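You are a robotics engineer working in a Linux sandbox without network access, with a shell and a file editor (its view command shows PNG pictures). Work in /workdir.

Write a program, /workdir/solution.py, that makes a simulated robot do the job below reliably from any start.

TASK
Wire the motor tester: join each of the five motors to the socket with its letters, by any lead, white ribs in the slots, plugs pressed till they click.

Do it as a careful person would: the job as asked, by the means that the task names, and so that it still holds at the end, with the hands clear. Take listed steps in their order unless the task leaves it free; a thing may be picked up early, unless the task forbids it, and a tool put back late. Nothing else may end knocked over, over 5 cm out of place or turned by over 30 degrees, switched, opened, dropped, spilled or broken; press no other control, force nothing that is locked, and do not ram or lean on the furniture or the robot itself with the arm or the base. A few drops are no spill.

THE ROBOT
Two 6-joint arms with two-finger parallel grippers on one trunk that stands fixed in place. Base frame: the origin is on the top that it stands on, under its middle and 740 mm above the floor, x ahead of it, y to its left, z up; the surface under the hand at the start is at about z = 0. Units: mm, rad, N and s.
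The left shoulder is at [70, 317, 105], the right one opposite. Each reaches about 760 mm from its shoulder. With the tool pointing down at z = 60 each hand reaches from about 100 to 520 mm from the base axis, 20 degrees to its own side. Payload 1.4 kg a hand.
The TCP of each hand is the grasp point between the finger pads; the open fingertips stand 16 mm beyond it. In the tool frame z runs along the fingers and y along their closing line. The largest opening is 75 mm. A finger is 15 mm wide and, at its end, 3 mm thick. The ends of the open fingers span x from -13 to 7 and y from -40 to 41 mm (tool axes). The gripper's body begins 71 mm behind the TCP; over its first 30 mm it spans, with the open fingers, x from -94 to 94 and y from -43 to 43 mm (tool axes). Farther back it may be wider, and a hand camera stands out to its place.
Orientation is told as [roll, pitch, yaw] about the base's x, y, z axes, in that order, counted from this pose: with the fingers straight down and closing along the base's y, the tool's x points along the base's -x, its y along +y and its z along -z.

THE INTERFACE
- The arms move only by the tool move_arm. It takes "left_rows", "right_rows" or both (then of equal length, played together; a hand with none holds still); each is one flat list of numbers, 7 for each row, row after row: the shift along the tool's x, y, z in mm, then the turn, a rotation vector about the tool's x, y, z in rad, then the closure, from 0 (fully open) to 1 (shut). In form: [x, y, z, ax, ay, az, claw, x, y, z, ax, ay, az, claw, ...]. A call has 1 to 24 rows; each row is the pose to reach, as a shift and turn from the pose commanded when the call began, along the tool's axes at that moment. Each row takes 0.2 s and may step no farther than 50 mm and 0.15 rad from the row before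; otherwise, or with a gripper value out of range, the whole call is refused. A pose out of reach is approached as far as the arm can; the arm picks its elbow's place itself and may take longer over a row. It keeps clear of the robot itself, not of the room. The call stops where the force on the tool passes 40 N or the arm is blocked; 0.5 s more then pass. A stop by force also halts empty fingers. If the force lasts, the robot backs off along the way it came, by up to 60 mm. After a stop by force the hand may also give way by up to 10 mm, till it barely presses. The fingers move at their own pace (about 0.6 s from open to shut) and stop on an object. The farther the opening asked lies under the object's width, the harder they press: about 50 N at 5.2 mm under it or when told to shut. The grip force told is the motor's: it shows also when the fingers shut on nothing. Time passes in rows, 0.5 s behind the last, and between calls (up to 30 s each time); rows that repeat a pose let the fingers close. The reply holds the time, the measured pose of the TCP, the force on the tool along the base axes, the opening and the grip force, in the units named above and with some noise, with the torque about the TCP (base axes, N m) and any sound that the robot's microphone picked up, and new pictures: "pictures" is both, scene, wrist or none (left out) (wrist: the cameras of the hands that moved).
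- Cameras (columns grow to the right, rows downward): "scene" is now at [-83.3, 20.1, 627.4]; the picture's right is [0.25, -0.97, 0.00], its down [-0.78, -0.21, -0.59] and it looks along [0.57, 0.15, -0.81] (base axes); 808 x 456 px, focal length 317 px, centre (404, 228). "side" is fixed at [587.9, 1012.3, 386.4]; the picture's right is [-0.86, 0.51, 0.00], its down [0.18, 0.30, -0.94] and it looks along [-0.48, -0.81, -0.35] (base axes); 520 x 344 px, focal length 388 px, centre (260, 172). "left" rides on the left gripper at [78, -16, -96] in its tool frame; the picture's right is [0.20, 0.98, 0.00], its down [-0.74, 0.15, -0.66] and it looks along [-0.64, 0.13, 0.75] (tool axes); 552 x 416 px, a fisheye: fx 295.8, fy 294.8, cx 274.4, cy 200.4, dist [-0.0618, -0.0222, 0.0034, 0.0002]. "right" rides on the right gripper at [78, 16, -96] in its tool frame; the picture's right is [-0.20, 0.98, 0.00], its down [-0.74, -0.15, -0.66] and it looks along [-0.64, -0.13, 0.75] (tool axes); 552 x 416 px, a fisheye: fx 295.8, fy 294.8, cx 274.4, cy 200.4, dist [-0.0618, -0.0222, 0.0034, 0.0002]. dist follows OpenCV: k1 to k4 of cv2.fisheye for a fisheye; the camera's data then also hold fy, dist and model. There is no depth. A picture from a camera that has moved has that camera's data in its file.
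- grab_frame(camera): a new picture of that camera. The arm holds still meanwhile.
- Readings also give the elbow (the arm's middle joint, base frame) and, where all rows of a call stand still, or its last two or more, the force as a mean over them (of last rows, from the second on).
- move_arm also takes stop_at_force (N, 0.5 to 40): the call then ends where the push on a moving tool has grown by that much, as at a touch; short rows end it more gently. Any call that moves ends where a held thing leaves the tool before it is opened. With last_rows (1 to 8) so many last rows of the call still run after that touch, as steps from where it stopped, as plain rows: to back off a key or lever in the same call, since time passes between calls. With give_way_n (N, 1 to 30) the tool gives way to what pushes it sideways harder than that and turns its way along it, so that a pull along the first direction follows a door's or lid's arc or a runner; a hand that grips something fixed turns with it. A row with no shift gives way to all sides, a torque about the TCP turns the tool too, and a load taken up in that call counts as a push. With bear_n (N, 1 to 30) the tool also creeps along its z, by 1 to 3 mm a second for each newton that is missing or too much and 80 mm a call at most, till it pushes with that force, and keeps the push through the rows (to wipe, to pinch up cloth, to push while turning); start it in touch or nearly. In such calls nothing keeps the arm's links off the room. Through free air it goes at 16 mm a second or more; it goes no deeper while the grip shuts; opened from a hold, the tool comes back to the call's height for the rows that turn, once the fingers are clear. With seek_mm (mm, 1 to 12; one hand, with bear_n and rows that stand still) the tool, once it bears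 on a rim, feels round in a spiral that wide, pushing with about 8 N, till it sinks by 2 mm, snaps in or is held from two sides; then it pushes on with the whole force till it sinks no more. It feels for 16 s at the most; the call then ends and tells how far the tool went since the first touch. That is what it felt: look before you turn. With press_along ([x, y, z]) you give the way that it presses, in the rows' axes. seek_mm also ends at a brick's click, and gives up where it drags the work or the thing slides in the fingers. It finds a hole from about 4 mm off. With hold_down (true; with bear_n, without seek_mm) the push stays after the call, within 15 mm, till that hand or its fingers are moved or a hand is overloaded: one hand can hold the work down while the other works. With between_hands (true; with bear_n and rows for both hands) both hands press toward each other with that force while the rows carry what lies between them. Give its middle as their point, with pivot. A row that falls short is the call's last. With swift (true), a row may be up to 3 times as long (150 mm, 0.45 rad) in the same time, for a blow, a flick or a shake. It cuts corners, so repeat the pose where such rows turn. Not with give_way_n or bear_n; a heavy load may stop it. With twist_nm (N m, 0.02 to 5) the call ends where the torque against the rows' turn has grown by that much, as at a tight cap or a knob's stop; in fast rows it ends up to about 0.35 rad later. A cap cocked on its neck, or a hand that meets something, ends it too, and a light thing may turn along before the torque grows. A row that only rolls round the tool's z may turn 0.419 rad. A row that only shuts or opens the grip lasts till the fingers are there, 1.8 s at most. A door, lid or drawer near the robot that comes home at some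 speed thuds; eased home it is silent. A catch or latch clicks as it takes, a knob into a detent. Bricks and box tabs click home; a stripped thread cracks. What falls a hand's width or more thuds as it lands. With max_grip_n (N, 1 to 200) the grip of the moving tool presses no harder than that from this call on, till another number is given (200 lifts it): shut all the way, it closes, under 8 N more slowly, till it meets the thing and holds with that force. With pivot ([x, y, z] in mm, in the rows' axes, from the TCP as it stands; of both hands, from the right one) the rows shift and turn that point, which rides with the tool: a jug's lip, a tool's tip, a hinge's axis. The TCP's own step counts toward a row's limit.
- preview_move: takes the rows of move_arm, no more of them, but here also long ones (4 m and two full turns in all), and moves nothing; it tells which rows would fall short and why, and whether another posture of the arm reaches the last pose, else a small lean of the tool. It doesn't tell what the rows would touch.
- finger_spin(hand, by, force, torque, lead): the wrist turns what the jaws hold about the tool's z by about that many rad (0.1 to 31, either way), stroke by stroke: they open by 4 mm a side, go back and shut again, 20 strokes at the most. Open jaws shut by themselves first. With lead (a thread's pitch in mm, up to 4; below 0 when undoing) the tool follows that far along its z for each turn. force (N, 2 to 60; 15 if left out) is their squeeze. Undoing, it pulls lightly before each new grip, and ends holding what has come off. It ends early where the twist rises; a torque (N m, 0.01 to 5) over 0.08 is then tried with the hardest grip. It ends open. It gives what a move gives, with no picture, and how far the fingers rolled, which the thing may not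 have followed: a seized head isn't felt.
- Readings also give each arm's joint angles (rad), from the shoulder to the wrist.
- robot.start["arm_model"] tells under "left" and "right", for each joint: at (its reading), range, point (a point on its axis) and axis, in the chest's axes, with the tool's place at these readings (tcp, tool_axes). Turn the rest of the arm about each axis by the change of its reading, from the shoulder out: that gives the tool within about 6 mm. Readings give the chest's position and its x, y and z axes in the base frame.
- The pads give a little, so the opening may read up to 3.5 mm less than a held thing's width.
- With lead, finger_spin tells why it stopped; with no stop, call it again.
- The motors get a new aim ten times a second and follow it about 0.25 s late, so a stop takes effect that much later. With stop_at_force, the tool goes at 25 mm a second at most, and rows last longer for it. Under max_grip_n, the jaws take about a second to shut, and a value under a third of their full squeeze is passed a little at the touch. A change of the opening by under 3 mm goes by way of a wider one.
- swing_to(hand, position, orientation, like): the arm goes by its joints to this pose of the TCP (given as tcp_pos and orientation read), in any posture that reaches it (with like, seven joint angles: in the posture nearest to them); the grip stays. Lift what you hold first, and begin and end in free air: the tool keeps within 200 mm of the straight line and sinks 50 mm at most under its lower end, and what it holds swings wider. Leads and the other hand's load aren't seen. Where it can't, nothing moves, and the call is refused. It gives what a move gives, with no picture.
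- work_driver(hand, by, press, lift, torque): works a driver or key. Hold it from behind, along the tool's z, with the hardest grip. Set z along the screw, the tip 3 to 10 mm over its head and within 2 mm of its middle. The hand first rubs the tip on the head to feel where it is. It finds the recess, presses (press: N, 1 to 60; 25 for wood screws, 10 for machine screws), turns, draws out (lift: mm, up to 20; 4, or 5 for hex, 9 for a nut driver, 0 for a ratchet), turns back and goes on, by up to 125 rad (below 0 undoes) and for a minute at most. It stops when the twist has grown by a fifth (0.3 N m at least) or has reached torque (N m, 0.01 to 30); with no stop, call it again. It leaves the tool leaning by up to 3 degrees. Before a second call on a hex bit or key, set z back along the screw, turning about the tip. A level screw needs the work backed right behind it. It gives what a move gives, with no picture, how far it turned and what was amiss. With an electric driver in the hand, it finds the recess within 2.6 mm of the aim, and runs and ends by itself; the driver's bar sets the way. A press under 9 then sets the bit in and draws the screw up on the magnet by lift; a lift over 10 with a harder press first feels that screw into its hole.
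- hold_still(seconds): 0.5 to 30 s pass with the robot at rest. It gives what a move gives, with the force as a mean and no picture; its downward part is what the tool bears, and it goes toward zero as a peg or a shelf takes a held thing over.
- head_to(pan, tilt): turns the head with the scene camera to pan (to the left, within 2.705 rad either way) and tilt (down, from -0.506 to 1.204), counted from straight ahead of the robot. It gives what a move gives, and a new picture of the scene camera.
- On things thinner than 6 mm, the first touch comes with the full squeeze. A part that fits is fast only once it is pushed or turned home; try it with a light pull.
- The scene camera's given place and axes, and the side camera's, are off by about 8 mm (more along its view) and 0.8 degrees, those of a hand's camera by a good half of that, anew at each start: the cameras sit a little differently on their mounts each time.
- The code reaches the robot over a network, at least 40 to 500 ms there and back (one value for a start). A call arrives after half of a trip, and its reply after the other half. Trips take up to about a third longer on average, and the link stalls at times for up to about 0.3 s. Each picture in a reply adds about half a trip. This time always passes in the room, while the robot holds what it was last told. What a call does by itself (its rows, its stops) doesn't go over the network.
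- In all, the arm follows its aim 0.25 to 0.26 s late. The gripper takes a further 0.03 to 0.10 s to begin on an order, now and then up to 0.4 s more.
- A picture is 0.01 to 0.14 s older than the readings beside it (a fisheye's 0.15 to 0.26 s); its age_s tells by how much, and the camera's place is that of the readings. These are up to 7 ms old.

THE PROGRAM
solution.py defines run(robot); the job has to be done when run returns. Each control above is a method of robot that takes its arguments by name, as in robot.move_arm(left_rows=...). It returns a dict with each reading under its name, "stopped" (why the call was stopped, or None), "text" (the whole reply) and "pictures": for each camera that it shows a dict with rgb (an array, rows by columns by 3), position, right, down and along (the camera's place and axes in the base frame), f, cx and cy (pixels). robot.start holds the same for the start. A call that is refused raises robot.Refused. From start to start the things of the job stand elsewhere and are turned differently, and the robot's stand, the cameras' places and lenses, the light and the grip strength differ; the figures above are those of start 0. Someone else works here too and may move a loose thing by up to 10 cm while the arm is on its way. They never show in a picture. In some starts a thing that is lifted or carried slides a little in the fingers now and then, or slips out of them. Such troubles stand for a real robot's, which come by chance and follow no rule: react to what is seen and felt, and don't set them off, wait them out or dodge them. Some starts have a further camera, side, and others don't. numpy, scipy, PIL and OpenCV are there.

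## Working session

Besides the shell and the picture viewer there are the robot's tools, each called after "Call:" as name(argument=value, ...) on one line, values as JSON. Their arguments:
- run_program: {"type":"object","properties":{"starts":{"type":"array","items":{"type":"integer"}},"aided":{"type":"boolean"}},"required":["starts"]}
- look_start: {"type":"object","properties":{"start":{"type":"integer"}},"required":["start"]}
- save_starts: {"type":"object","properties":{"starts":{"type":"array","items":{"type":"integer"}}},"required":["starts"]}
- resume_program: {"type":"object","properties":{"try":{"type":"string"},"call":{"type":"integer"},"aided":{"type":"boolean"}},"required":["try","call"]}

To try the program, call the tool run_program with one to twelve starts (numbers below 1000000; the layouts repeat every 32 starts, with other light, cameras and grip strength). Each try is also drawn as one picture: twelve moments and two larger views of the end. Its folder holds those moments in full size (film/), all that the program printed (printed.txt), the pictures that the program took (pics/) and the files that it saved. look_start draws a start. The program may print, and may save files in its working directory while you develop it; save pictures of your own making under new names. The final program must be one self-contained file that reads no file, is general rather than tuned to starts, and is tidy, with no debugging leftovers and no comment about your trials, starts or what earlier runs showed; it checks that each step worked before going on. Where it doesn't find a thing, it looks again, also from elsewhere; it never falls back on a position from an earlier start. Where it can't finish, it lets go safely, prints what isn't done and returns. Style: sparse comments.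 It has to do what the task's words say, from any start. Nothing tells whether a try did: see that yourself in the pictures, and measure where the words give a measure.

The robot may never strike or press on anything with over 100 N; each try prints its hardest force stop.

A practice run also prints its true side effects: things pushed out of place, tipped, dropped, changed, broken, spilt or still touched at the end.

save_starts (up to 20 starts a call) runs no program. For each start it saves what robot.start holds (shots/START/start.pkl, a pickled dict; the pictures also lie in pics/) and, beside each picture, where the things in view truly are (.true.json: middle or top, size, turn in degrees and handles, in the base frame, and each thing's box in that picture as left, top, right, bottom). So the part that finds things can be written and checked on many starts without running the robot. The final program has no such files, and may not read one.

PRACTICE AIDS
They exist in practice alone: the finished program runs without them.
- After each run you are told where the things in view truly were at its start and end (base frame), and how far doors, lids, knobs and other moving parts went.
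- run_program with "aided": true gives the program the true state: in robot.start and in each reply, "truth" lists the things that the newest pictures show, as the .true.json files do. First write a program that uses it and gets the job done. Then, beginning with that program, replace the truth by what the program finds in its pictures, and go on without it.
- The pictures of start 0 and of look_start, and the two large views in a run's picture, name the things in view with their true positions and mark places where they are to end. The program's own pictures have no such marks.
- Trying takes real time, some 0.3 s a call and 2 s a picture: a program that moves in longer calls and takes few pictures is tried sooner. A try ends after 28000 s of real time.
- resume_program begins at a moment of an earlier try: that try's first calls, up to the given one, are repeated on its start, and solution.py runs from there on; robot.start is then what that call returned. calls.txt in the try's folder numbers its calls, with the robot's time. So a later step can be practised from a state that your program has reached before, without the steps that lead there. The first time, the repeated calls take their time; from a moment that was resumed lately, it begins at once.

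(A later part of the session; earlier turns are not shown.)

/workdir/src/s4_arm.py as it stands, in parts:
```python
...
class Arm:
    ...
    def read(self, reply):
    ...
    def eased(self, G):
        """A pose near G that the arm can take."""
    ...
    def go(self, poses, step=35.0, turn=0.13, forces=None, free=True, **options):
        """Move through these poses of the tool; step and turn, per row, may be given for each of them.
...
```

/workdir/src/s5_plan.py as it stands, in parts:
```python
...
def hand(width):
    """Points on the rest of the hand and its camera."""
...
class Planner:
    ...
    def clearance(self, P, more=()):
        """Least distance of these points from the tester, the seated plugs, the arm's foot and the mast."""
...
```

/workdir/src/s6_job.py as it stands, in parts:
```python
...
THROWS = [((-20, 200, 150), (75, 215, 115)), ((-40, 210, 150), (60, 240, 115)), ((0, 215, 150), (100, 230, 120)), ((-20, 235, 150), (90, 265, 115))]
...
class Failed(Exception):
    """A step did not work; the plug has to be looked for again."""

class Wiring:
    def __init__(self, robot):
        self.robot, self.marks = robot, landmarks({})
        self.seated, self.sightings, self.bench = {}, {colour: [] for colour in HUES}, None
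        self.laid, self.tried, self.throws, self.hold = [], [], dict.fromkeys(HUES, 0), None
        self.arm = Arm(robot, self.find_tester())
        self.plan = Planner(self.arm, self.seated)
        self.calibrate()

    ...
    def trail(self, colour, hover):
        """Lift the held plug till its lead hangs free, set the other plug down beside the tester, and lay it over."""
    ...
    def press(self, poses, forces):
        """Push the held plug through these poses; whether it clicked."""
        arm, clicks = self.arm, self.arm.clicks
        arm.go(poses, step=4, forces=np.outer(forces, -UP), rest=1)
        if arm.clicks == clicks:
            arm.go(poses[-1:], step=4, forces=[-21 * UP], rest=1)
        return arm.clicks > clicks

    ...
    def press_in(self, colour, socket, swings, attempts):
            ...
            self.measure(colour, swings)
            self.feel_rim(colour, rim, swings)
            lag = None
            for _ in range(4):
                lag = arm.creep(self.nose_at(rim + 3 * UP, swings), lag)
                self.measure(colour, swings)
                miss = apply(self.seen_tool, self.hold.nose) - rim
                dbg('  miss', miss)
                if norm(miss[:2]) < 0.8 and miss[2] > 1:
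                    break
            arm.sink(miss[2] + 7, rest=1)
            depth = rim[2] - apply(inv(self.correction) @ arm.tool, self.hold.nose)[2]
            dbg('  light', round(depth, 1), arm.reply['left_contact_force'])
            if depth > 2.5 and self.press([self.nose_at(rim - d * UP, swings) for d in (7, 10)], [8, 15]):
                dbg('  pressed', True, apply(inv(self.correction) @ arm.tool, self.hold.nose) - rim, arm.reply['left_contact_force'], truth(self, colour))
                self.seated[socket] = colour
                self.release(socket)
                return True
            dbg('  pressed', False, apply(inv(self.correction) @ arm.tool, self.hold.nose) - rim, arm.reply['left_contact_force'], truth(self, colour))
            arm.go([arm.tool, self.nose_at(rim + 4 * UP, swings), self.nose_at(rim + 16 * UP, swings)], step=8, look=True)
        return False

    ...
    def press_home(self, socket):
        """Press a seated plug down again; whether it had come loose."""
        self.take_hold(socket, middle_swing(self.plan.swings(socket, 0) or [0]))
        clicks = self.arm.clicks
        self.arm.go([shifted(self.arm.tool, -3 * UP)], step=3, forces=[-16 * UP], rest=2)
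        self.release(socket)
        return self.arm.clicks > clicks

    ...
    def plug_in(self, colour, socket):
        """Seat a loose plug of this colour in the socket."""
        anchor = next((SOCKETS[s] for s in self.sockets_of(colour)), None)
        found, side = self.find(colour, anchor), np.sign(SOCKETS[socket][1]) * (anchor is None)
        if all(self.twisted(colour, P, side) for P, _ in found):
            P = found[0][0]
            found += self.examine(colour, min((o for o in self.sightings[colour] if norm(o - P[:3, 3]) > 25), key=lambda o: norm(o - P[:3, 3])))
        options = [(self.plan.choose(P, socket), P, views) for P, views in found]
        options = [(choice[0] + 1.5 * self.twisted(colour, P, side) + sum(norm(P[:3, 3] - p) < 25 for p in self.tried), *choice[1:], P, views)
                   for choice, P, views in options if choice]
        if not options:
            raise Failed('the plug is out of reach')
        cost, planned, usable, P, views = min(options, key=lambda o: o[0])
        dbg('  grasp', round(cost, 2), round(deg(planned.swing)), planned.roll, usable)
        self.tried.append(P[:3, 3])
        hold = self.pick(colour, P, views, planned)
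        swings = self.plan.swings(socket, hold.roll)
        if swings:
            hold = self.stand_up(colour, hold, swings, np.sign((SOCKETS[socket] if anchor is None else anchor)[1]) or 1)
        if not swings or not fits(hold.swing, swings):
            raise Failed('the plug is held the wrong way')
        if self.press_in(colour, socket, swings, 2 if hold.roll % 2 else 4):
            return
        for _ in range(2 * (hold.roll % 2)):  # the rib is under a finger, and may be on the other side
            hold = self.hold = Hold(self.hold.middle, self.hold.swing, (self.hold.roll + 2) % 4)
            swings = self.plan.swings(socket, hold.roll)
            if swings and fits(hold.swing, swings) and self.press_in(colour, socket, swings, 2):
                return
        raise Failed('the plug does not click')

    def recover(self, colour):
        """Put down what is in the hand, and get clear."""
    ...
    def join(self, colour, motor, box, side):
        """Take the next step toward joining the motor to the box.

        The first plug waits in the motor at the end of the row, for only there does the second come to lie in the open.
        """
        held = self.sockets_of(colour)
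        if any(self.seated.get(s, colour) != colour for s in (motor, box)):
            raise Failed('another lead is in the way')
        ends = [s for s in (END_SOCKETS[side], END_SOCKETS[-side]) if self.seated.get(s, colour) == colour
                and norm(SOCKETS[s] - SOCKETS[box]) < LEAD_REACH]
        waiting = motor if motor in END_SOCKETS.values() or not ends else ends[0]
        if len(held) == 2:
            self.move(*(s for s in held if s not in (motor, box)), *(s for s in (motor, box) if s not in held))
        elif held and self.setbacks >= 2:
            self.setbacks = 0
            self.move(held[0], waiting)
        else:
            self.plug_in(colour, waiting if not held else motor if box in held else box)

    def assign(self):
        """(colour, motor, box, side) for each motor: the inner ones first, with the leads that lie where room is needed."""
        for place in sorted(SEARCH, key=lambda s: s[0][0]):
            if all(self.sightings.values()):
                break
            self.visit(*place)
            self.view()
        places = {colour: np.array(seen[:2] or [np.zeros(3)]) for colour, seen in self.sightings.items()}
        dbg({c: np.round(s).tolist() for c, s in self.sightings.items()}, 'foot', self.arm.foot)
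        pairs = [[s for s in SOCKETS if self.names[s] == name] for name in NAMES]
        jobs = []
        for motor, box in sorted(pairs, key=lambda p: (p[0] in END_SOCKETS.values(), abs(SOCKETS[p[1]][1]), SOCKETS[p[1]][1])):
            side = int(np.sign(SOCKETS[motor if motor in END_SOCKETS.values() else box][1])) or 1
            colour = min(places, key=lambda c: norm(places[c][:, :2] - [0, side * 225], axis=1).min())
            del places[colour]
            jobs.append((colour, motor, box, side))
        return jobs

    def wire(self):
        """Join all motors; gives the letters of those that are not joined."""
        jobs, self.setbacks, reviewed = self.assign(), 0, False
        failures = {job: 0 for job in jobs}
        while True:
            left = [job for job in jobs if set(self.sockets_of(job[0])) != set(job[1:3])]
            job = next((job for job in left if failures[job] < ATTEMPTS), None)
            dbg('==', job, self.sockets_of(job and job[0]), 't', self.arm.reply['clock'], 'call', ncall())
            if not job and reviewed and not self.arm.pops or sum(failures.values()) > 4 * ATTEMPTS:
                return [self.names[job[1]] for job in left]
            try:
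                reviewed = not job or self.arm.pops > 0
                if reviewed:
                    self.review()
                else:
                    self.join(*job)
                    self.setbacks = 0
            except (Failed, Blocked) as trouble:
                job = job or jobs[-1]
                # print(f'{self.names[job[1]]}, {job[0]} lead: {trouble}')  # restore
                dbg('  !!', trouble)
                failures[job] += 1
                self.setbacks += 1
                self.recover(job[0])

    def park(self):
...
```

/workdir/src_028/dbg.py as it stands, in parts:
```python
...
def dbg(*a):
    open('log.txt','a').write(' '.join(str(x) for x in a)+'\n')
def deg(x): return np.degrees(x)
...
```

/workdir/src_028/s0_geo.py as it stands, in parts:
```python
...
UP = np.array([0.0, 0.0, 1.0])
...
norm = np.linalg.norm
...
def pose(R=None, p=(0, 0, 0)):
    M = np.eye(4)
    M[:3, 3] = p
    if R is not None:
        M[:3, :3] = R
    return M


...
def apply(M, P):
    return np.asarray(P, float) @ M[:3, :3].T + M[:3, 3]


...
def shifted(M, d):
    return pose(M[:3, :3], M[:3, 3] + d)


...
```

```bash
cd /workdir && sed -n 280,322p src/s6_job.py && cat src/s4_arm.py
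```

```text
            away = shifted(poses[-1], -8 * inward)
            arm.go([away, arm.eased(shifted(away, 30 * UP))], step=20, look=True)
            hold = self.see_hold(colour, expected.nearby((0, -4, 3), (0, 0.15, -0.15)))
        return hold

    def lay_down(self, colour, hold, anchor):
        arm = self.arm
        avoid = [p for c, places in self.sightings.items() if c != colour for p in places[:2]] + self.laid[-3:]
        G = self.plan.resting_place(hold, anchor, avoid)
        if G is None:
            raise Failed('no place to lay the plug')
        dbg('  lay', G[:3, 3], G[:3, 0])
        arm.travel(shifted(G, 12 * UP), CLEAR_HEIGHT)
        arm.go([G], step=6, free=False)
        self.laid.append(apply(G, hold.middle))
        self.sightings[colour].insert(0, self.laid[-1])
        self.let_go()

    def let_go(self):
        arm, self.hold = self.arm, None
        arm.grip(max(arm.width + 2, 28), max_grip_n=FIRM_GRIP)
        G = arm.tool
        arm.go([shifted(G, 25 * way_out(G)), arm.eased(shifted(G, 70 * way_out(G)))], step=[12, 25], look=True)
        return self.view()

    def trail(self, colour, hover):
        """Lift the held plug till its lead hangs free, set the other plug down beside the tester, and lay it over."""
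        arm, side = self.arm, [1, np.sign(hover[1, 3]), 1]
        down, over = (pose(hover[:3, :3], np.multiply(p, side)) for p in THROWS[self.throws[colour] % len(THROWS)])
        self.throws[colour] += 1
        self.sightings[colour] = [np.array([down[0, 3] + 15, down[1, 3] + 20 * side[1], 8])]
        dbg('  throw', down[:3, 3], over[:3, 3])
        arm.go([arm.eased(shifted(M, (z - M[2, 3]) * UP)) for M, z in ((arm.tool, 200), (down, 310))], step=45, turn=0.14, rest=3)
        arm.go([arm.eased(down), arm.eased(over), arm.eased(shifted(hover, 12 * UP)), hover], step=[25, 20, 25, 10], look=True)

    def press(self, poses, forces):
        """Push the held plug through these poses; whether it clicked."""
        arm, clicks = self.arm, self.arm.clicks
        arm.go(poses, step=4, forces=np.outer(forces, -UP), rest=1)
        if arm.clicks == clicks:
            arm.go(poses[-1:], step=4, forces=[-21 * UP], rest=1)
        return arm.clicks > clicks

# ---------------------------------------------------------------- the arm
JOINTS = [0, 1, 3, 4, 5, 6]
FRICTION = np.array([5.0, 9.0, 10.0, 7.0, 7.0, 7.0]) / 1000
STIFFNESS = np.array([80.0, 80, 80, 10, 10, 10]) * 1000
MASSES = [(1, 0.8), (1, 0.4), (2, 0.5), (2, 0.4), (3, 0.4), (5, 0.9)]
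AHEAD = np.array([0, 0.45, 1.26, 1.45, np.pi / 2, 0])
LEAST_BEND = 0.6


class Chain:
    """The left arm's kinematics as its motors read them, in the base frame."""

    def __init__(self, start):
        model, chest = start['arm_model']['left'], np.array(start['chest position'], float)
        self.zero, self.range, self.points, self.axes = (np.array(model[k], float)[JOINTS] for k in ('at', 'range', 'point', 'axis'))
        self.points += chest
        self.axes /= norm(self.axes, axis=1, keepdims=True)
        self.tool = pose(axes(np.array(model['tool_axes'][0]), model['tool_axes'][2]), chest + model['tcp'])

    def links(self, q):
        M, A, P = np.eye(4), [], []
        for axis, point, angle in zip(self.axes, self.points, q - self.zero):
            A.append(M[:3, :3] @ axis)
            P.append(M[:3, :3] @ point + M[:3, 3])
            R = rot(axis * angle)
            M = M @ pose(R, point - R @ point)
        return M @ self.tool, np.array(A), np.array(P)

    def forward(self, q):
        return self.links(q)[0]

    def inverse(self, G, q):
        """Joint angles near q that give G, whatever the joints' ranges; None if there are none."""
        for _ in range(40):
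            M, A, P = self.links(q)
            miss = np.r_[(G[:3, 3] - M[:3, 3]) / 200, rotvec(G[:3, :3] @ M[:3, :3].T)]
            if np.abs(miss).max() < 1e-4:
                return q
            J = np.vstack([np.cross(A, M[:3, 3] - P).T / 200, A.T])
            step = np.linalg.solve(J.T @ J + 1e-4 * np.eye(6), J.T @ miss)
            q = q + step * min(1, 0.5 / np.abs(step).max())
        return None

    def seed(self, G):
        """Joint angles to start the search for G from."""
        out = np.arctan2(*(G[:3, 3] - self.points[0])[1::-1])
        return np.array([-out, 0.2, 1.9, 1.2, np.pi / 2, (np.arctan2(G[1, 0], G[0, 0]) - out) % (2 * np.pi) - np.pi])

    def room(self, q):
        """How much nearer (mm) the hand may come to its own shoulder."""
        M, _, (foot, shoulder, elbow, *_) = self.links(q)
        camera, tcp, *sides = apply(M, [[78, -16, -96], [0, 0, 0], [0, 40, -85], [0, -40, -85]])
        return min(norm(camera - shoulder) - 75, from_segment(camera, shoulder, elbow) - 62,
                   from_segment(tcp, foot * [1, 1, 0], foot) - 102, *(from_segment(p, shoulder, elbow) - 73 for p in sides))

    def slack(self, q):
        """Distance of the joints from their nearest stop, and of the elbow from being nearly straight."""
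        return min((q - self.range[:, 0]).min(), (self.range[:, 1] - q).min(), q[..., 2].min() - LEAST_BEND)

    def load(self, q):
        """Rough torque of the arm's own weight at each joint."""
        M, A, P = self.links(q)
        centres = [(P[1] + P[2]) / 2, P[2], (P[2] + P[3]) / 2, P[3], P[4], apply(M, [0, 0, -110])]
        levers = np.array(centres)[:, None] - P
        weights = np.array([[m * (k <= last) for k in range(6)] for last, m in MASSES]) * 9.81e-3
        return (weights * (levers[..., 0] * A[:, 1] - levers[..., 1] * A[:, 0])).sum(0)


class Calibration:
    """Where the tool and its camera truly are, fitted to the hand camera's views of the tester.

    Unknowns: the base's pose, the joints' offsets, their sag under load and the camera's mount.
    """
    MEAN = np.r_[0, 0, 0, 0, -0.018, 0, np.zeros(6), 0.001, 0.003, 0.007, 0.015, np.zeros(6)]
    SPREAD = np.r_[20, 12, 5, 0.008, 0.008, 0.03, 0.01, 0.015, 0.025, 0.07, 0.035, 0.035,
                   0.0005, 0.002, 0.005, 0.006, 0.8, 0.8, 0.8, 0.007, 0.007, 0.007]
    SCATTER = np.diag(np.repeat([0.5, 0.0025], 3) ** 2)

    def __init__(self, chain, board, mount):
        self.chain, self.board, self.first_mount, self.views = chain, board, mount, []
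        self.adopt(np.zeros(len(self.MEAN)))

    def unpack(self, x):
        mount = self.first_mount @ pose(rot(x[19:22]))
        return inv(self.board) @ twist(x[:6]), x[6:12], np.r_[0, x[12:16], 0], shifted(mount, x[16:19])

    def adopt(self, x):
        self.x = x
        self.base, self.offsets, self.sag, self.mount = self.unpack(x)
        self.zeroing = (self.chain.forward(AHEAD) - inv(self.base) @ self.tool(AHEAD))[:3, 3] * [1, 1, 0]

    def tool(self, q):
        return self.base @ self.chain.forward(q + self.offsets + self.sag * self.chain.load(q))

    def joints(self, G):
        G = inv(self.base) @ G
        true = self.chain.inverse(G, self.chain.seed(G))
        return None if true is None else true - self.offsets - self.sag * self.chain.load(true - self.offsets)

    def postures(self, G):
        """The angles for G as they are read and as the joints truly take them; None if there are none.

        They differ, for the readings are shifted so as to agree with the tool's place straight ahead of the arm.
        """
        q = self.joints(G)
        true = None if q is None else self.chain.inverse(shifted(inv(self.base) @ G, self.zeroing), q + self.offsets)
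        return None if true is None else np.array([q, true])

    def add(self, q, X, information):
        values, vectors = np.linalg.eigh(information @ np.linalg.inv(np.eye(6) + self.SCATTER @ information))
        self.views.append((q, self.chain.load(q), inv(X), (vectors * np.sqrt(np.maximum(values, 0))).T))
        self.views = self.views[:8] + self.views[8:][-24:]

        def residual(x):
            base, offsets, sag, mount = self.unpack(x)
            misses = [root @ untwist(inv(base @ self.chain.forward(q + offsets + sag * load) @ mount) @ seen)
                      for q, load, seen, root in self.views]
            return np.r_[np.ravel(misses), (x - self.MEAN) / self.SPREAD]
        few = len(self.views) < 5
        self.adopt(gauss_newton(residual, self.x, 6 * len(self.views), 30 if few else 3, 4 if few else 1)[0])


class Blocked(Exception):
    """The arm was stopped or could not get where it was sent."""


class Arm:
    def __init__(self, robot, board):
        self.robot, self.chain, self.clicks, self.pops = robot, Chain(robot.start), 0, 0
        self.read(robot.start)
        self.command, self.claw = self.q, 1 - min(self.width, 75) / 75
        self.lag = np.array([-FRICTION, FRICTION])
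        mount = inv(self.chain.forward(self.q)) @ camera_pose(robot.start['pictures']['left'])
        self.calibration = Calibration(self.chain, board, mount)
        self.synchronise()

    def read(self, reply):
        R = Rotation.from_euler('xyz', reply['left_orientation']).as_matrix() @ np.diag([-1.0, 1, -1])
        q = np.array(reply['left_joint angles'])[JOINTS]
        exact = self.chain.inverse(pose(R, reply['left_tcp_pos']), q)
        self.q = q if exact is None else exact
        self.width, self.reply = reply['left_grip_width'], reply
        self.picture = reply['pictures'].get('left')
        self.clicks += str(reply.get('heard')).count('snap')
        self.pops += str(reply.get('heard')).count('pop')

    def synchronise(self):
        """Make the commanded pose, from which rows count, the one that was last read."""
        self.command, reply = self.q, self.reply
        try:
            self.read(self.robot.swing_to(hand='left', position=reply['left_tcp_pos'], orientation=reply['left_orientation'],
                                          like=reply['left_joint angles']))
        except self.robot.Refused:
            dbg('swing refused')
            pass

    @property
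    def tool(self):
        return self.calibration.tool(self.q)

    @property
    def foot(self):
        return apply(self.calibration.base, self.chain.points[0]) * [1, 1, 0]

    def slack(self, G):
        """How far (rad) the arm is from its limits with the tool at G; below 0 if it can't get there."""
        Q = self.calibration.postures(G)
        return -1 if Q is None or self.chain.room(Q[0]) < 0 else self.chain.slack(Q)

    def reaches(self, G, slack=0.03):
        return self.slack(G) > slack

    def eased(self, G):
        """A pose near G that the arm can take."""
        for _ in range(25):
            Q, out = self.calibration.postures(G), unit((G[:3, 3] - self.foot) * [1, 1, 0])
            if Q is None or Q[:, 2].min() < LEAST_BEND + 0.04:
                G = pose(rot(np.cross(out, UP) * 0.08) @ G[:3, :3], G[:3, 3] - 6 * out)
                continue
            over, room = Q[:, 3].max() - self.chain.range[3, 1], self.chain.room(Q[0])
            if over > -0.035:
                G = pose(rot(np.cross(out, UP) * (0.6 * over + 0.03)) @ G[:3, :3], G[:3, 3])
            elif room < 4:
                G = shifted(G, out * (8 - room))
            else:
                break
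        return G

    def follow(self, path, width=None, look=False, rest=0, **options):
        """Run through these joint angles."""
        if width is not None:
            self.claw = 1 - min(width, 75) / 75
        path = list(path) + [path[-1]] * (rest + 2 * look)
        while path:
            part, path = path[:24], path[24:]
            back = inv(self.chain.forward(self.command))
            rows = [float(v) for q in part for v in (*untwist(back @ self.chain.forward(q)), self.claw)]
            self.read(self.robot.move_arm(left_rows=rows, pictures='wrist' if look and not path else 'none', **options))
            self.command = part[-1]
            if self.reply['stopped'] or 'out of reach' in self.reply['text']:
                stopped, picture = self.reply['stopped'], self.picture
                short = norm((self.chain.forward(self.q) - self.chain.forward(self.command))[:3, 3])
                dbg('  short', short, stopped, self.tool[:3, 3])
                self.synchronise()
                self.picture = picture
                if stopped or short > 18:
                    raise Blocked(stopped or 'out of reach')

    def between(self, a, b, step=35.0, turn=0.13):
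        """Joint angles from a to b, close enough to each other to be rows."""
        n = 1
        while True:
            path = [a + (b - a) * k / n for k in range(n + 1)]
            poses = [self.chain.forward(q) for q in path]
            moves = np.array([untwist(inv(u) @ v) for u, v in zip(poses, poses[1:])])
            over = max(norm(moves[:, :3], axis=1).max() / step, norm(moves[:, 3:], axis=1).max() / turn)
            if over <= 1:
                return path[1:]
            n = max(n + 1, int(n * over))

    def aim(self, q, start, force):
        """The command that brings the soft joints from `start` to rest at q, with the fingertips exerting this force."""
        M, A, P = self.chain.links(q + self.calibration.offsets)
        torque = np.cross(A, apply(M, [0, 0, 30]) - P) @ (force @ self.calibration.base[:3, :3])
        rising = np.clip((q - start) / 0.003 + 0.5, 0, 1)
        return self.within(q + (1 - rising) * self.lag[0] + rising * self.lag[1] + torque / STIFFNESS)

    def within(self, q):
        return np.clip(q, self.chain.range[:, 0] + 0.004, self.chain.range[:, 1] - 0.004)

    def go(self, poses, step=35.0, turn=0.13, forces=None, free=True, **options):
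        """Move through these poses of the tool; step and turn, per row, may be given for each of them.

        A move that ends in free air tells how far each joint trails its command.
        """
        path, last, n, ways = [self.command], self.q, len(poses), np.zeros(6)
        for G, force, s, t in zip(poses, np.zeros((n, 3)) if forces is None else forces, *np.broadcast_arrays(step, turn, range(n))[:2]):
            q = self.calibration.joints(G)
            if q is None:
                raise Blocked('out of reach')
            path += self.between(path[-1], self.aim(q, last, force), s, t)
            last, ways = q, q - last
        self.follow(path[1:], **options)
        dbg('    go', 'q', (self.q * 1000).round(), 'way', (ways * 1000).round(), 'lag', ((self.command - self.q) * 1000).round(1), 'err', (self.tool - poses[-1])[:3, 3], 'F' * (forces is not None))
        if free and forces is None:
            for k, sign in enumerate((-1, 1)):
                lag = sign * np.clip(sign * (self.command - self.q), 0.3 * FRICTION, 4 * FRICTION)
                self.lag[k] = np.where(sign * ways > 0.002, lag, self.lag[k])

    def settle(self, G, tolerance, free=True):
        for _ in range(2):
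            if norm(apply(self.tool, [0, 0, 12]) - apply(G, [0, 0, 12])) > tolerance:
                self.go([G], step=5, free=free)

    def creep(self, G, lag=None):
        """Come down to G with each joint turning the same way every time, and look; gives how far the joints trail."""
        q, above = (self.calibration.joints(M) for M in (G, shifted(G, 7 * UP)))
        if q is None or above is None:
            raise Blocked('out of reach')
        way = np.where(q > above - 0.002, 1, -1)
        end = q + (np.where(way > 0, self.lag[1], self.lag[0]) if lag is None else lag)
        back = end - way * (np.maximum(np.abs(q - above), 0.01) + 2.2 * FRICTION)
        self.follow(self.between(self.command, self.within(back), 12) + self.between(self.within(back), self.within(end), 5), look=True)
        dbg('    creep', 'lag', ((self.command - self.q) * 1000).round(1), 'err', (self.tool - G)[:3, 3])
        return self.command - self.q

    def sink(self, depth, **options):
        """Lower the command by this much."""
        q, below = (self.calibration.joints(shifted(self.tool, -d * UP)) for d in (0, depth))
        self.follow(self.between(self.command, self.within(self.command + below - q), 4), **options)

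    def route(self, G, height):
        """Poses that lead up from here, across at this height, and to above G."""
        ends = [self.eased(shifted(M, UP * max(0, height - M[2, 3]))) for M in (self.tool, G)]
        a, b = (self.calibration.joints(M) for M in ends)
        if a is None or b is None:
            raise Blocked('out of reach')
        n = int(np.abs(b - a).max() / 0.45) + 1
        across = [self.calibration.tool(a + (b - a) * k / n) for k in range(1, n)]
        return [ends[0]] + [self.eased(shifted(M, UP * max(0, height - M[2, 3]))) for M in across] + [ends[1]]

    def travel(self, G, height, **options):
        poses = self.route(G, height)
        self.go(poses + [G], step=[45] * len(poses) + [25], turn=0.14, **options)

    def grip(self, width, **options):
        self.follow([self.command], width=width, rest=1, **options)
```

```bash
cd /workdir && cat lg3.py && ls && ls tries | tail -5
```

```text
import sys,re,subprocess
for s in sys.argv[2:]:
    print('###',s)
    for l in subprocess.run(['python3','lg2.py',sys.argv[1],s],capture_output=True,text=True).stdout.split('\n'):
        if not l: continue
        Ps=re.findall(r' \| P\[[^|]*?(<[^>]*>)?#\d+',l); n=len(Ps)
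        l=re.sub(r' \| P\[[^|#]*#\d+','',l); l=re.sub(r' first \S+ \[[^\]]*\]( T\[[^\]]*\])?','',l); l=re.sub(r'piv\[[^\]]*\]','piv',l)
        l=re.sub(r' throw \[(\S+ \S+) 8\] \[[^\]]*\]',r' thr[\1]',l); l=re.sub(r' m\([^)]*\)',' m',l); l=l.replace(' m m m',' mmm').replace(' m m',' mm')
        l=re.sub(r'== (\w)\w+ \S+ \S+ \S+ (\[[^\]]*\]) t (\d+)\S* call (\d+)',r'\1\2 t\3 c\4 '+f'P{n}'+(Ps[-1] if Ps and ' down' not in l else ''),l)
        l=l.replace('the plug ','').replace('has moved to where it cannot be taken this way','MOVED').replace('; the commanded pose is now the measured one','').replace(' |','')
        print(l[:420])
b.sh
ba.pkl
ba.py
ba2.pkl
ba2.py
boards.pkl
d023.pkl
dev.py
fitfinger.py
fitplug.py
fix023.pkl
full.py
lg.sh
lg2.py
lg3.py
lgo.sh
lp.sh
mk.sh
mk023.py
obs.pkl
obs023.pkl
pics
recs.pkl
runs
shots
show.py
snaps.py
solution.py
src
src_024
src_025
src_027
src_028
start0
t1.py
t10.py
t11.py
t12.py
t13.py
t14.py
t15.py
t16.py
t17.py
t18.py
t19.py
t2.py
t20.py
t21.py
t22.py
t23.py
t24.py
t25.py
t26.py
t27.py
t28.py
t29.py
t3.py
t30.py
t31.py
t32.py
t33.py
t34.py
t35.py
t36.py
t37.py
t38.py
t39.py
t4.py
t40.py
t5.py
t6.py
t7.py
t8.py
t9.py
util.py
v
x_land.pyls: cannot access 'tries': No such file or directory
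```

```bash
cd /workdir && sed -n 255,284p src/s6_job.py && cat lg2.py && cat x_land.py
```

```text
        if abs(arm.width + 0.5 - hold.width) > 1.8:
            turned = {(roll + k) % 4: rolled(P, k * np.pi / 2) for k in (-1, 1)}
            roll = max(turned, key=lambda r: sum(v.rib_evidence(colour, turned[r]) for v in views)
                       + 0.5 * (G @ Hold(middle, hold.swing, r).pose)[:3, 0] @ P[:3, 0])
        return self.see_hold(colour, Hold(middle, hold.swing, roll).nearby())

    def stand_up(self, colour, hold, swings, side):
        """Turn the lightly held plug against the end motor on this side until it has one of these swings."""
        arm, inward, goal = self.arm, WALLS[side][1], middle_swing(swings)
        for attempt in range(3):
            pivot = None if fits(hold.swing, swings) or hold.swing < goal else self.plan.pivot(hold, goal, side)
            if pivot is None:
                break
            (start, *poses), expected = pivot
            push = 1 + 0.7 * min(arm.reply['left_finger_force'], 14)
            dbg('  pivot', 0, start[:3, 3], inward, 'goal', round(deg(goal)), deg(np.array(swings))[[0, -1]], 'expect', expected.middle, round(deg(expected.swing)))
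            arm.travel(shifted(start, 3 * UP - 10 * inward), 0 if attempt else CLEAR_HEIGHT)
            arm.go([start, poses[0]], step=[5, 8], forces=[inward, push * inward], rest=1)
            dbg('  first', push, (arm.tool - poses[0])[:3, 3], truth(self, colour), true_hold(self, colour))
            if (poses[0] - arm.tool)[:3, 3] @ inward > 3:
                push *= 1.5
                arm.go(poses[:1], step=8, forces=[push * inward], rest=1)
                dbg('  push', push, (arm.tool - poses[0])[:3, 3], truth(self, colour))
            arm.go(poses[1:], step=12, turn=0.1, forces=[0.8 * push * inward] * len(poses[1:]), rest=1)
            dbg('  wall', 0, (arm.tool - poses[-1])[:3, 3], deg(rotvec(poses[-1][:3, :3].T @ arm.tool[:3, :3])), truth(self, colour))
            away = shifted(poses[-1], -8 * inward)
            arm.go([away, arm.eased(shifted(away, 30 * UP))], step=20, look=True)
            hold = self.see_hold(colour, expected.nearby((0, -4, 3), (0, 0.15, -0.15)))
        return hold

import sys,re
# very condensed log: lg2.py RUN START [from-time] [to-time]
L=open(f'/workdir/runs/{sys.argv[1]}_start{sys.argv[2]}/log.txt').read().split('\n'); t0=float(sys.argv[3]) if len(sys.argv)>3 else 0; t1=float(sys.argv[4]) if len(sys.argv)>4 else 1e9
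def sq(s):
    s=re.sub(r'np\.float\d+','',s); s=re.sub(r' +',' ',s); s=s.replace('[ ','[').replace('. ',' ').replace('.]',']').replace(' ]',']'); s=re.sub(r'([ \[(-])0\.',r'\1.',s); return s.strip()
def vec(s): return [float(x) for x in re.search(r'\[([^\]]*)\]',s).group(1).replace(',',' ').split()]
def nearest(l,p):
    T=re.findall(r'<\[([^\]]*)\] (y\S+ t\d+)>',l)
    if not T: return ''
    c,r=min(T,key=lambda t:sum((float(a)-b)**2 for a,b in zip(t[0].split(),p))); return '<'+' '.join(f'{float(a):.0f}' for a in c.split())+' '+r+'>'
strip=lambda l: re.sub(r' ?<[^>]*>','',l)
t=0; out=''; last=[0,0,0]; prev=''
for l in L:
    w=l.split()
    if not w or w[0] in('go','fix','cal','fingers') or l[0]=='{': continue
    k=w[0]; s=''
    if k=='==':
        t=float(re.search(r' t (\S+)',l).group(1)); s='\n'+sq(l).replace("('motor', ",'m').replace("('box', ",'b').replace("'",'').replace(')','').replace('(','').replace(',','')
    elif k=='snap': s=f'#{w[1]}' if prev in('plug',) or low else ''
    elif k in('plug','near'):
        last=vec(l); m=float(re.findall(r'\] (-?\d\.\d+)',strip(l))[0]); low=m<.7
        if k=='plug': V=re.findall(r'\[[^\]]*\]',l); s=f' | P[{last[0]:.0f} {last[1]:.0f} {last[2]:.0f}]n'+sq(V[1])+'r'+sq(V[2])+f'{m:.2f}'[1:]+nearest(l,last)
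        else: s=f' n{m:.2f}'.replace('0.','.')
    elif k=='down':
        e=vec(l); s=f' down[{e[0]:.0f} {e[1]:.0f} {e[2]:.0f}]s'+re.search(r'\] (-?\d+) axis',l).group(1)+nearest(l,last)
    elif k=='held':
        e=vec(l); r=strip(l).split(']')[1].split(); low=float(r[2])<.7; T=re.search(r'T\[([^\]]*)\]',l); T=[float(x) for x in T.group(1).split()] if T else None
        s=f' H{e[0]:.0f},{e[2]:.0f}s{r[0]}'+(f'r{r[1]}' if r[1]!='0' else '')+(f' m{r[2]}' if low else '')+(f' F{float(r[5]):.0f}' if prev in('down','stalled','wall') else '')+(f'(T{T[0]:.0f},{T[2]:.0f})' if T and prev!='miss' else '')
        if prev=='miss' or (prev=='held' and not low and not pv): s=''
    elif k=='pivot': e=vec(l); s=f' | piv[{e[0]:.0f} {e[1]:.0f}]g'+w[w.index('goal')+1]; last=e
    elif k=='push': s=' +'
    elif k=='wall': e=vec(l); s=f' wall[{e[0]:.0f} {e[1]:.0f} {e[2]:.0f}]'+nearest(l,last).split('y')[-1]
    elif k=='miss': e=vec(l); s=f' m({e[0]:.1f},{e[1]:.1f})'
    elif k=='pressed': e=vec(l); s=f' {"OK" if w[1]=="True" else "NO"}[{e[0]:.0f} {e[1]:.0f} {e[2]:.0f}]'
    elif k=='rise': r=strip(l); e=vec(r); m=float(r.split(']')[1]); low=m<.5; s=f' rise{e[2]:.0f}/{m:.2f}'
    elif k=='HEARD': s=' '+w[1].upper() if w[1]!='snap' else ''
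    elif k=='grasp': s=f' | G{w[1]} s{w[2]}r{w[3]}'+('' if w[4]=='True' else ' unusable')
    else: s=' '+sq(strip(l))[:150]
    pv=k=='pivot' or (k in('snap','fix') and 'pv' in dir() and pv and prev!='held')
    if k not in('snap','HEARD'): prev=k
    if t0<=t<=t1: out+=s
print(out)
def run(robot):
    job = Wiring(robot); arm=job.arm
    try:
        key=int(abs(robot.start['left_tcp_pos'][0]*10+robot.start['right_tcp_pos'][1]*10))
        jobs=job.assign(); colour,motor,box,side=jobs[key%2]; socket=END_SOCKETS[side]; job.throws[colour]=key//2%4
        print(colour)
        for k in range(6):
            dbg('==',(colour,motor,box,side),job.sockets_of(colour),'t',arm.reply['clock'],'call',ncall())
            try:
                if job.sockets_of(colour): job.move(socket,socket)
                else: job.plug_in(colour,socket)
                v=(job.throws[colour]-1)%4
                found=job.examine(colour,job.sightings[colour][0]) if job.sightings[colour] else []
                for P,views in found:
                    c=job.plan.choose(P,box)
                    dbg('  land',v,side,P[:3,3],'nose',P[:3,2],'rib',P[:3,0],len(views),c and (round(c[0],2),round(deg(c[1].swing)),c[1].roll,c[2]))
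                if not found: dbg('  land',v,side,'none',truth(job,colour))
            except (Failed,Blocked) as e:
                dbg('  !!',e); job.recover(colour)
    except TimeUp: pass
    except Exception: import traceback; dbg(traceback.format_exc()); print('CRASH')
    finish(job)
```

```bash
cd /workdir && cp -r src src_029 && python3 - <<'EOF'
import re
p='src/s6_job.py'; s=open(p).read()
s=re.sub(r"THROWS = .*\n","THROWS = [(-125, 225), (-105, 255), (-150, 210), (-80, 230)]\nLANDING = np.array([-60.0, 225, 8])\n",s)
a=s.index("    def trail(self"); b=s.index("    def press(self")
s=s[:a]+'''    def trail(self, colour, hover):
        """Lift the held plug till its lead hangs free, and on the way to `hover` set the other plug down beside the tester."""
        arm, side = self.arm, [1, np.sign(hover[1, 3]), 1]
        down = pose(hover[:3, :3], np.r_[THROWS[self.throws[colour] % len(THROWS)], 145] * side)
        while self.plan.clearance(apply(down, hand(16))) < 30 and down[0, 3] < -40:
            down = shifted(down, [10, 0, 0])
        self.throws[colour] += 1
        self.sightings[colour] = [LANDING * side]
        dbg('  throw', down[:3, 3], arm.eased(down)[:3, 3])
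        arm.go([arm.eased(shifted(M, (z - M[2, 3]) * UP)) for M, z in ((arm.tool, 200), (down, 310))], step=45, turn=0.14, rest=3)
        arm.go([arm.eased(down), arm.eased(shifted(hover, 20 * UP)), hover], step=[25, 20, 10], look=True)

'''+s[b:]
s=s.replace("if norm(miss[:2]) < 0.8 and miss[2] > 1:","if norm(miss[:2]) < 1.2 and miss[2] > 0.5:")
s=s.replace("if depth > 2.5 and","if depth > 2.0 and")
s=s.replace("norm(places[c][:, :2] - [0, side * 225], axis=1).min()","norm(places[c] - LANDING * [1, side, 1], axis=1).min()")
s=s.replace('''        if not options:
            raise Failed('the plug is out of reach')
        cost, planned, usable, P, views = min(options, key=lambda o: o[0])
        dbg('  grasp', round(cost, 2), round(deg(planned.swing)), planned.roll, usable)
''','''        if not options:
            raise Awkward('the plug is out of reach')
        cost, planned, usable, P, views = min(options, key=lambda o: o[0])
        dbg('  grasp', round(cost, 2), round(deg(planned.swing)), planned.roll, usable)
        if anchor is not None and cost > 2.5 + 0.7 * self.throws[colour]:
            raise Awkward('the plug lies badly')
''')
s=s.replace('''class Wiring:''','''class Awkward(Failed):
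    """The loose plug can't be taken as it lies."""


class Wiring:''',1)
s=s.replace('''            self.plug_in(colour, waiting if not held else motor if box in held else box)
''','''            self.plug_in(colour, waiting if not held else motor if box in held else box)
            if held == [motor]:
                self.press_home(motor)
''')
s=s.replace('''                failures[job] += 1
                self.setbacks += 1
                self.recover(job[0])''','''                failures[job] += 1
                self.setbacks += 1 + isinstance(trouble, Awkward)
                if not isinstance(trouble, Awkward):
                    self.recover(job[0])''')
open(p,'w').write(s)
p='src/s4_arm.py'; s=open(p).read()
s=s.replace("        return self.command - self.q\n","        return self.command - self.q if lag is None else (self.command - self.q + lag) / 2\n")
open(p,'w').write(s)
EOF
echo "CAP=1000" | ./b.sh && python3 -c "import solution"
```

```text
(no output)
```

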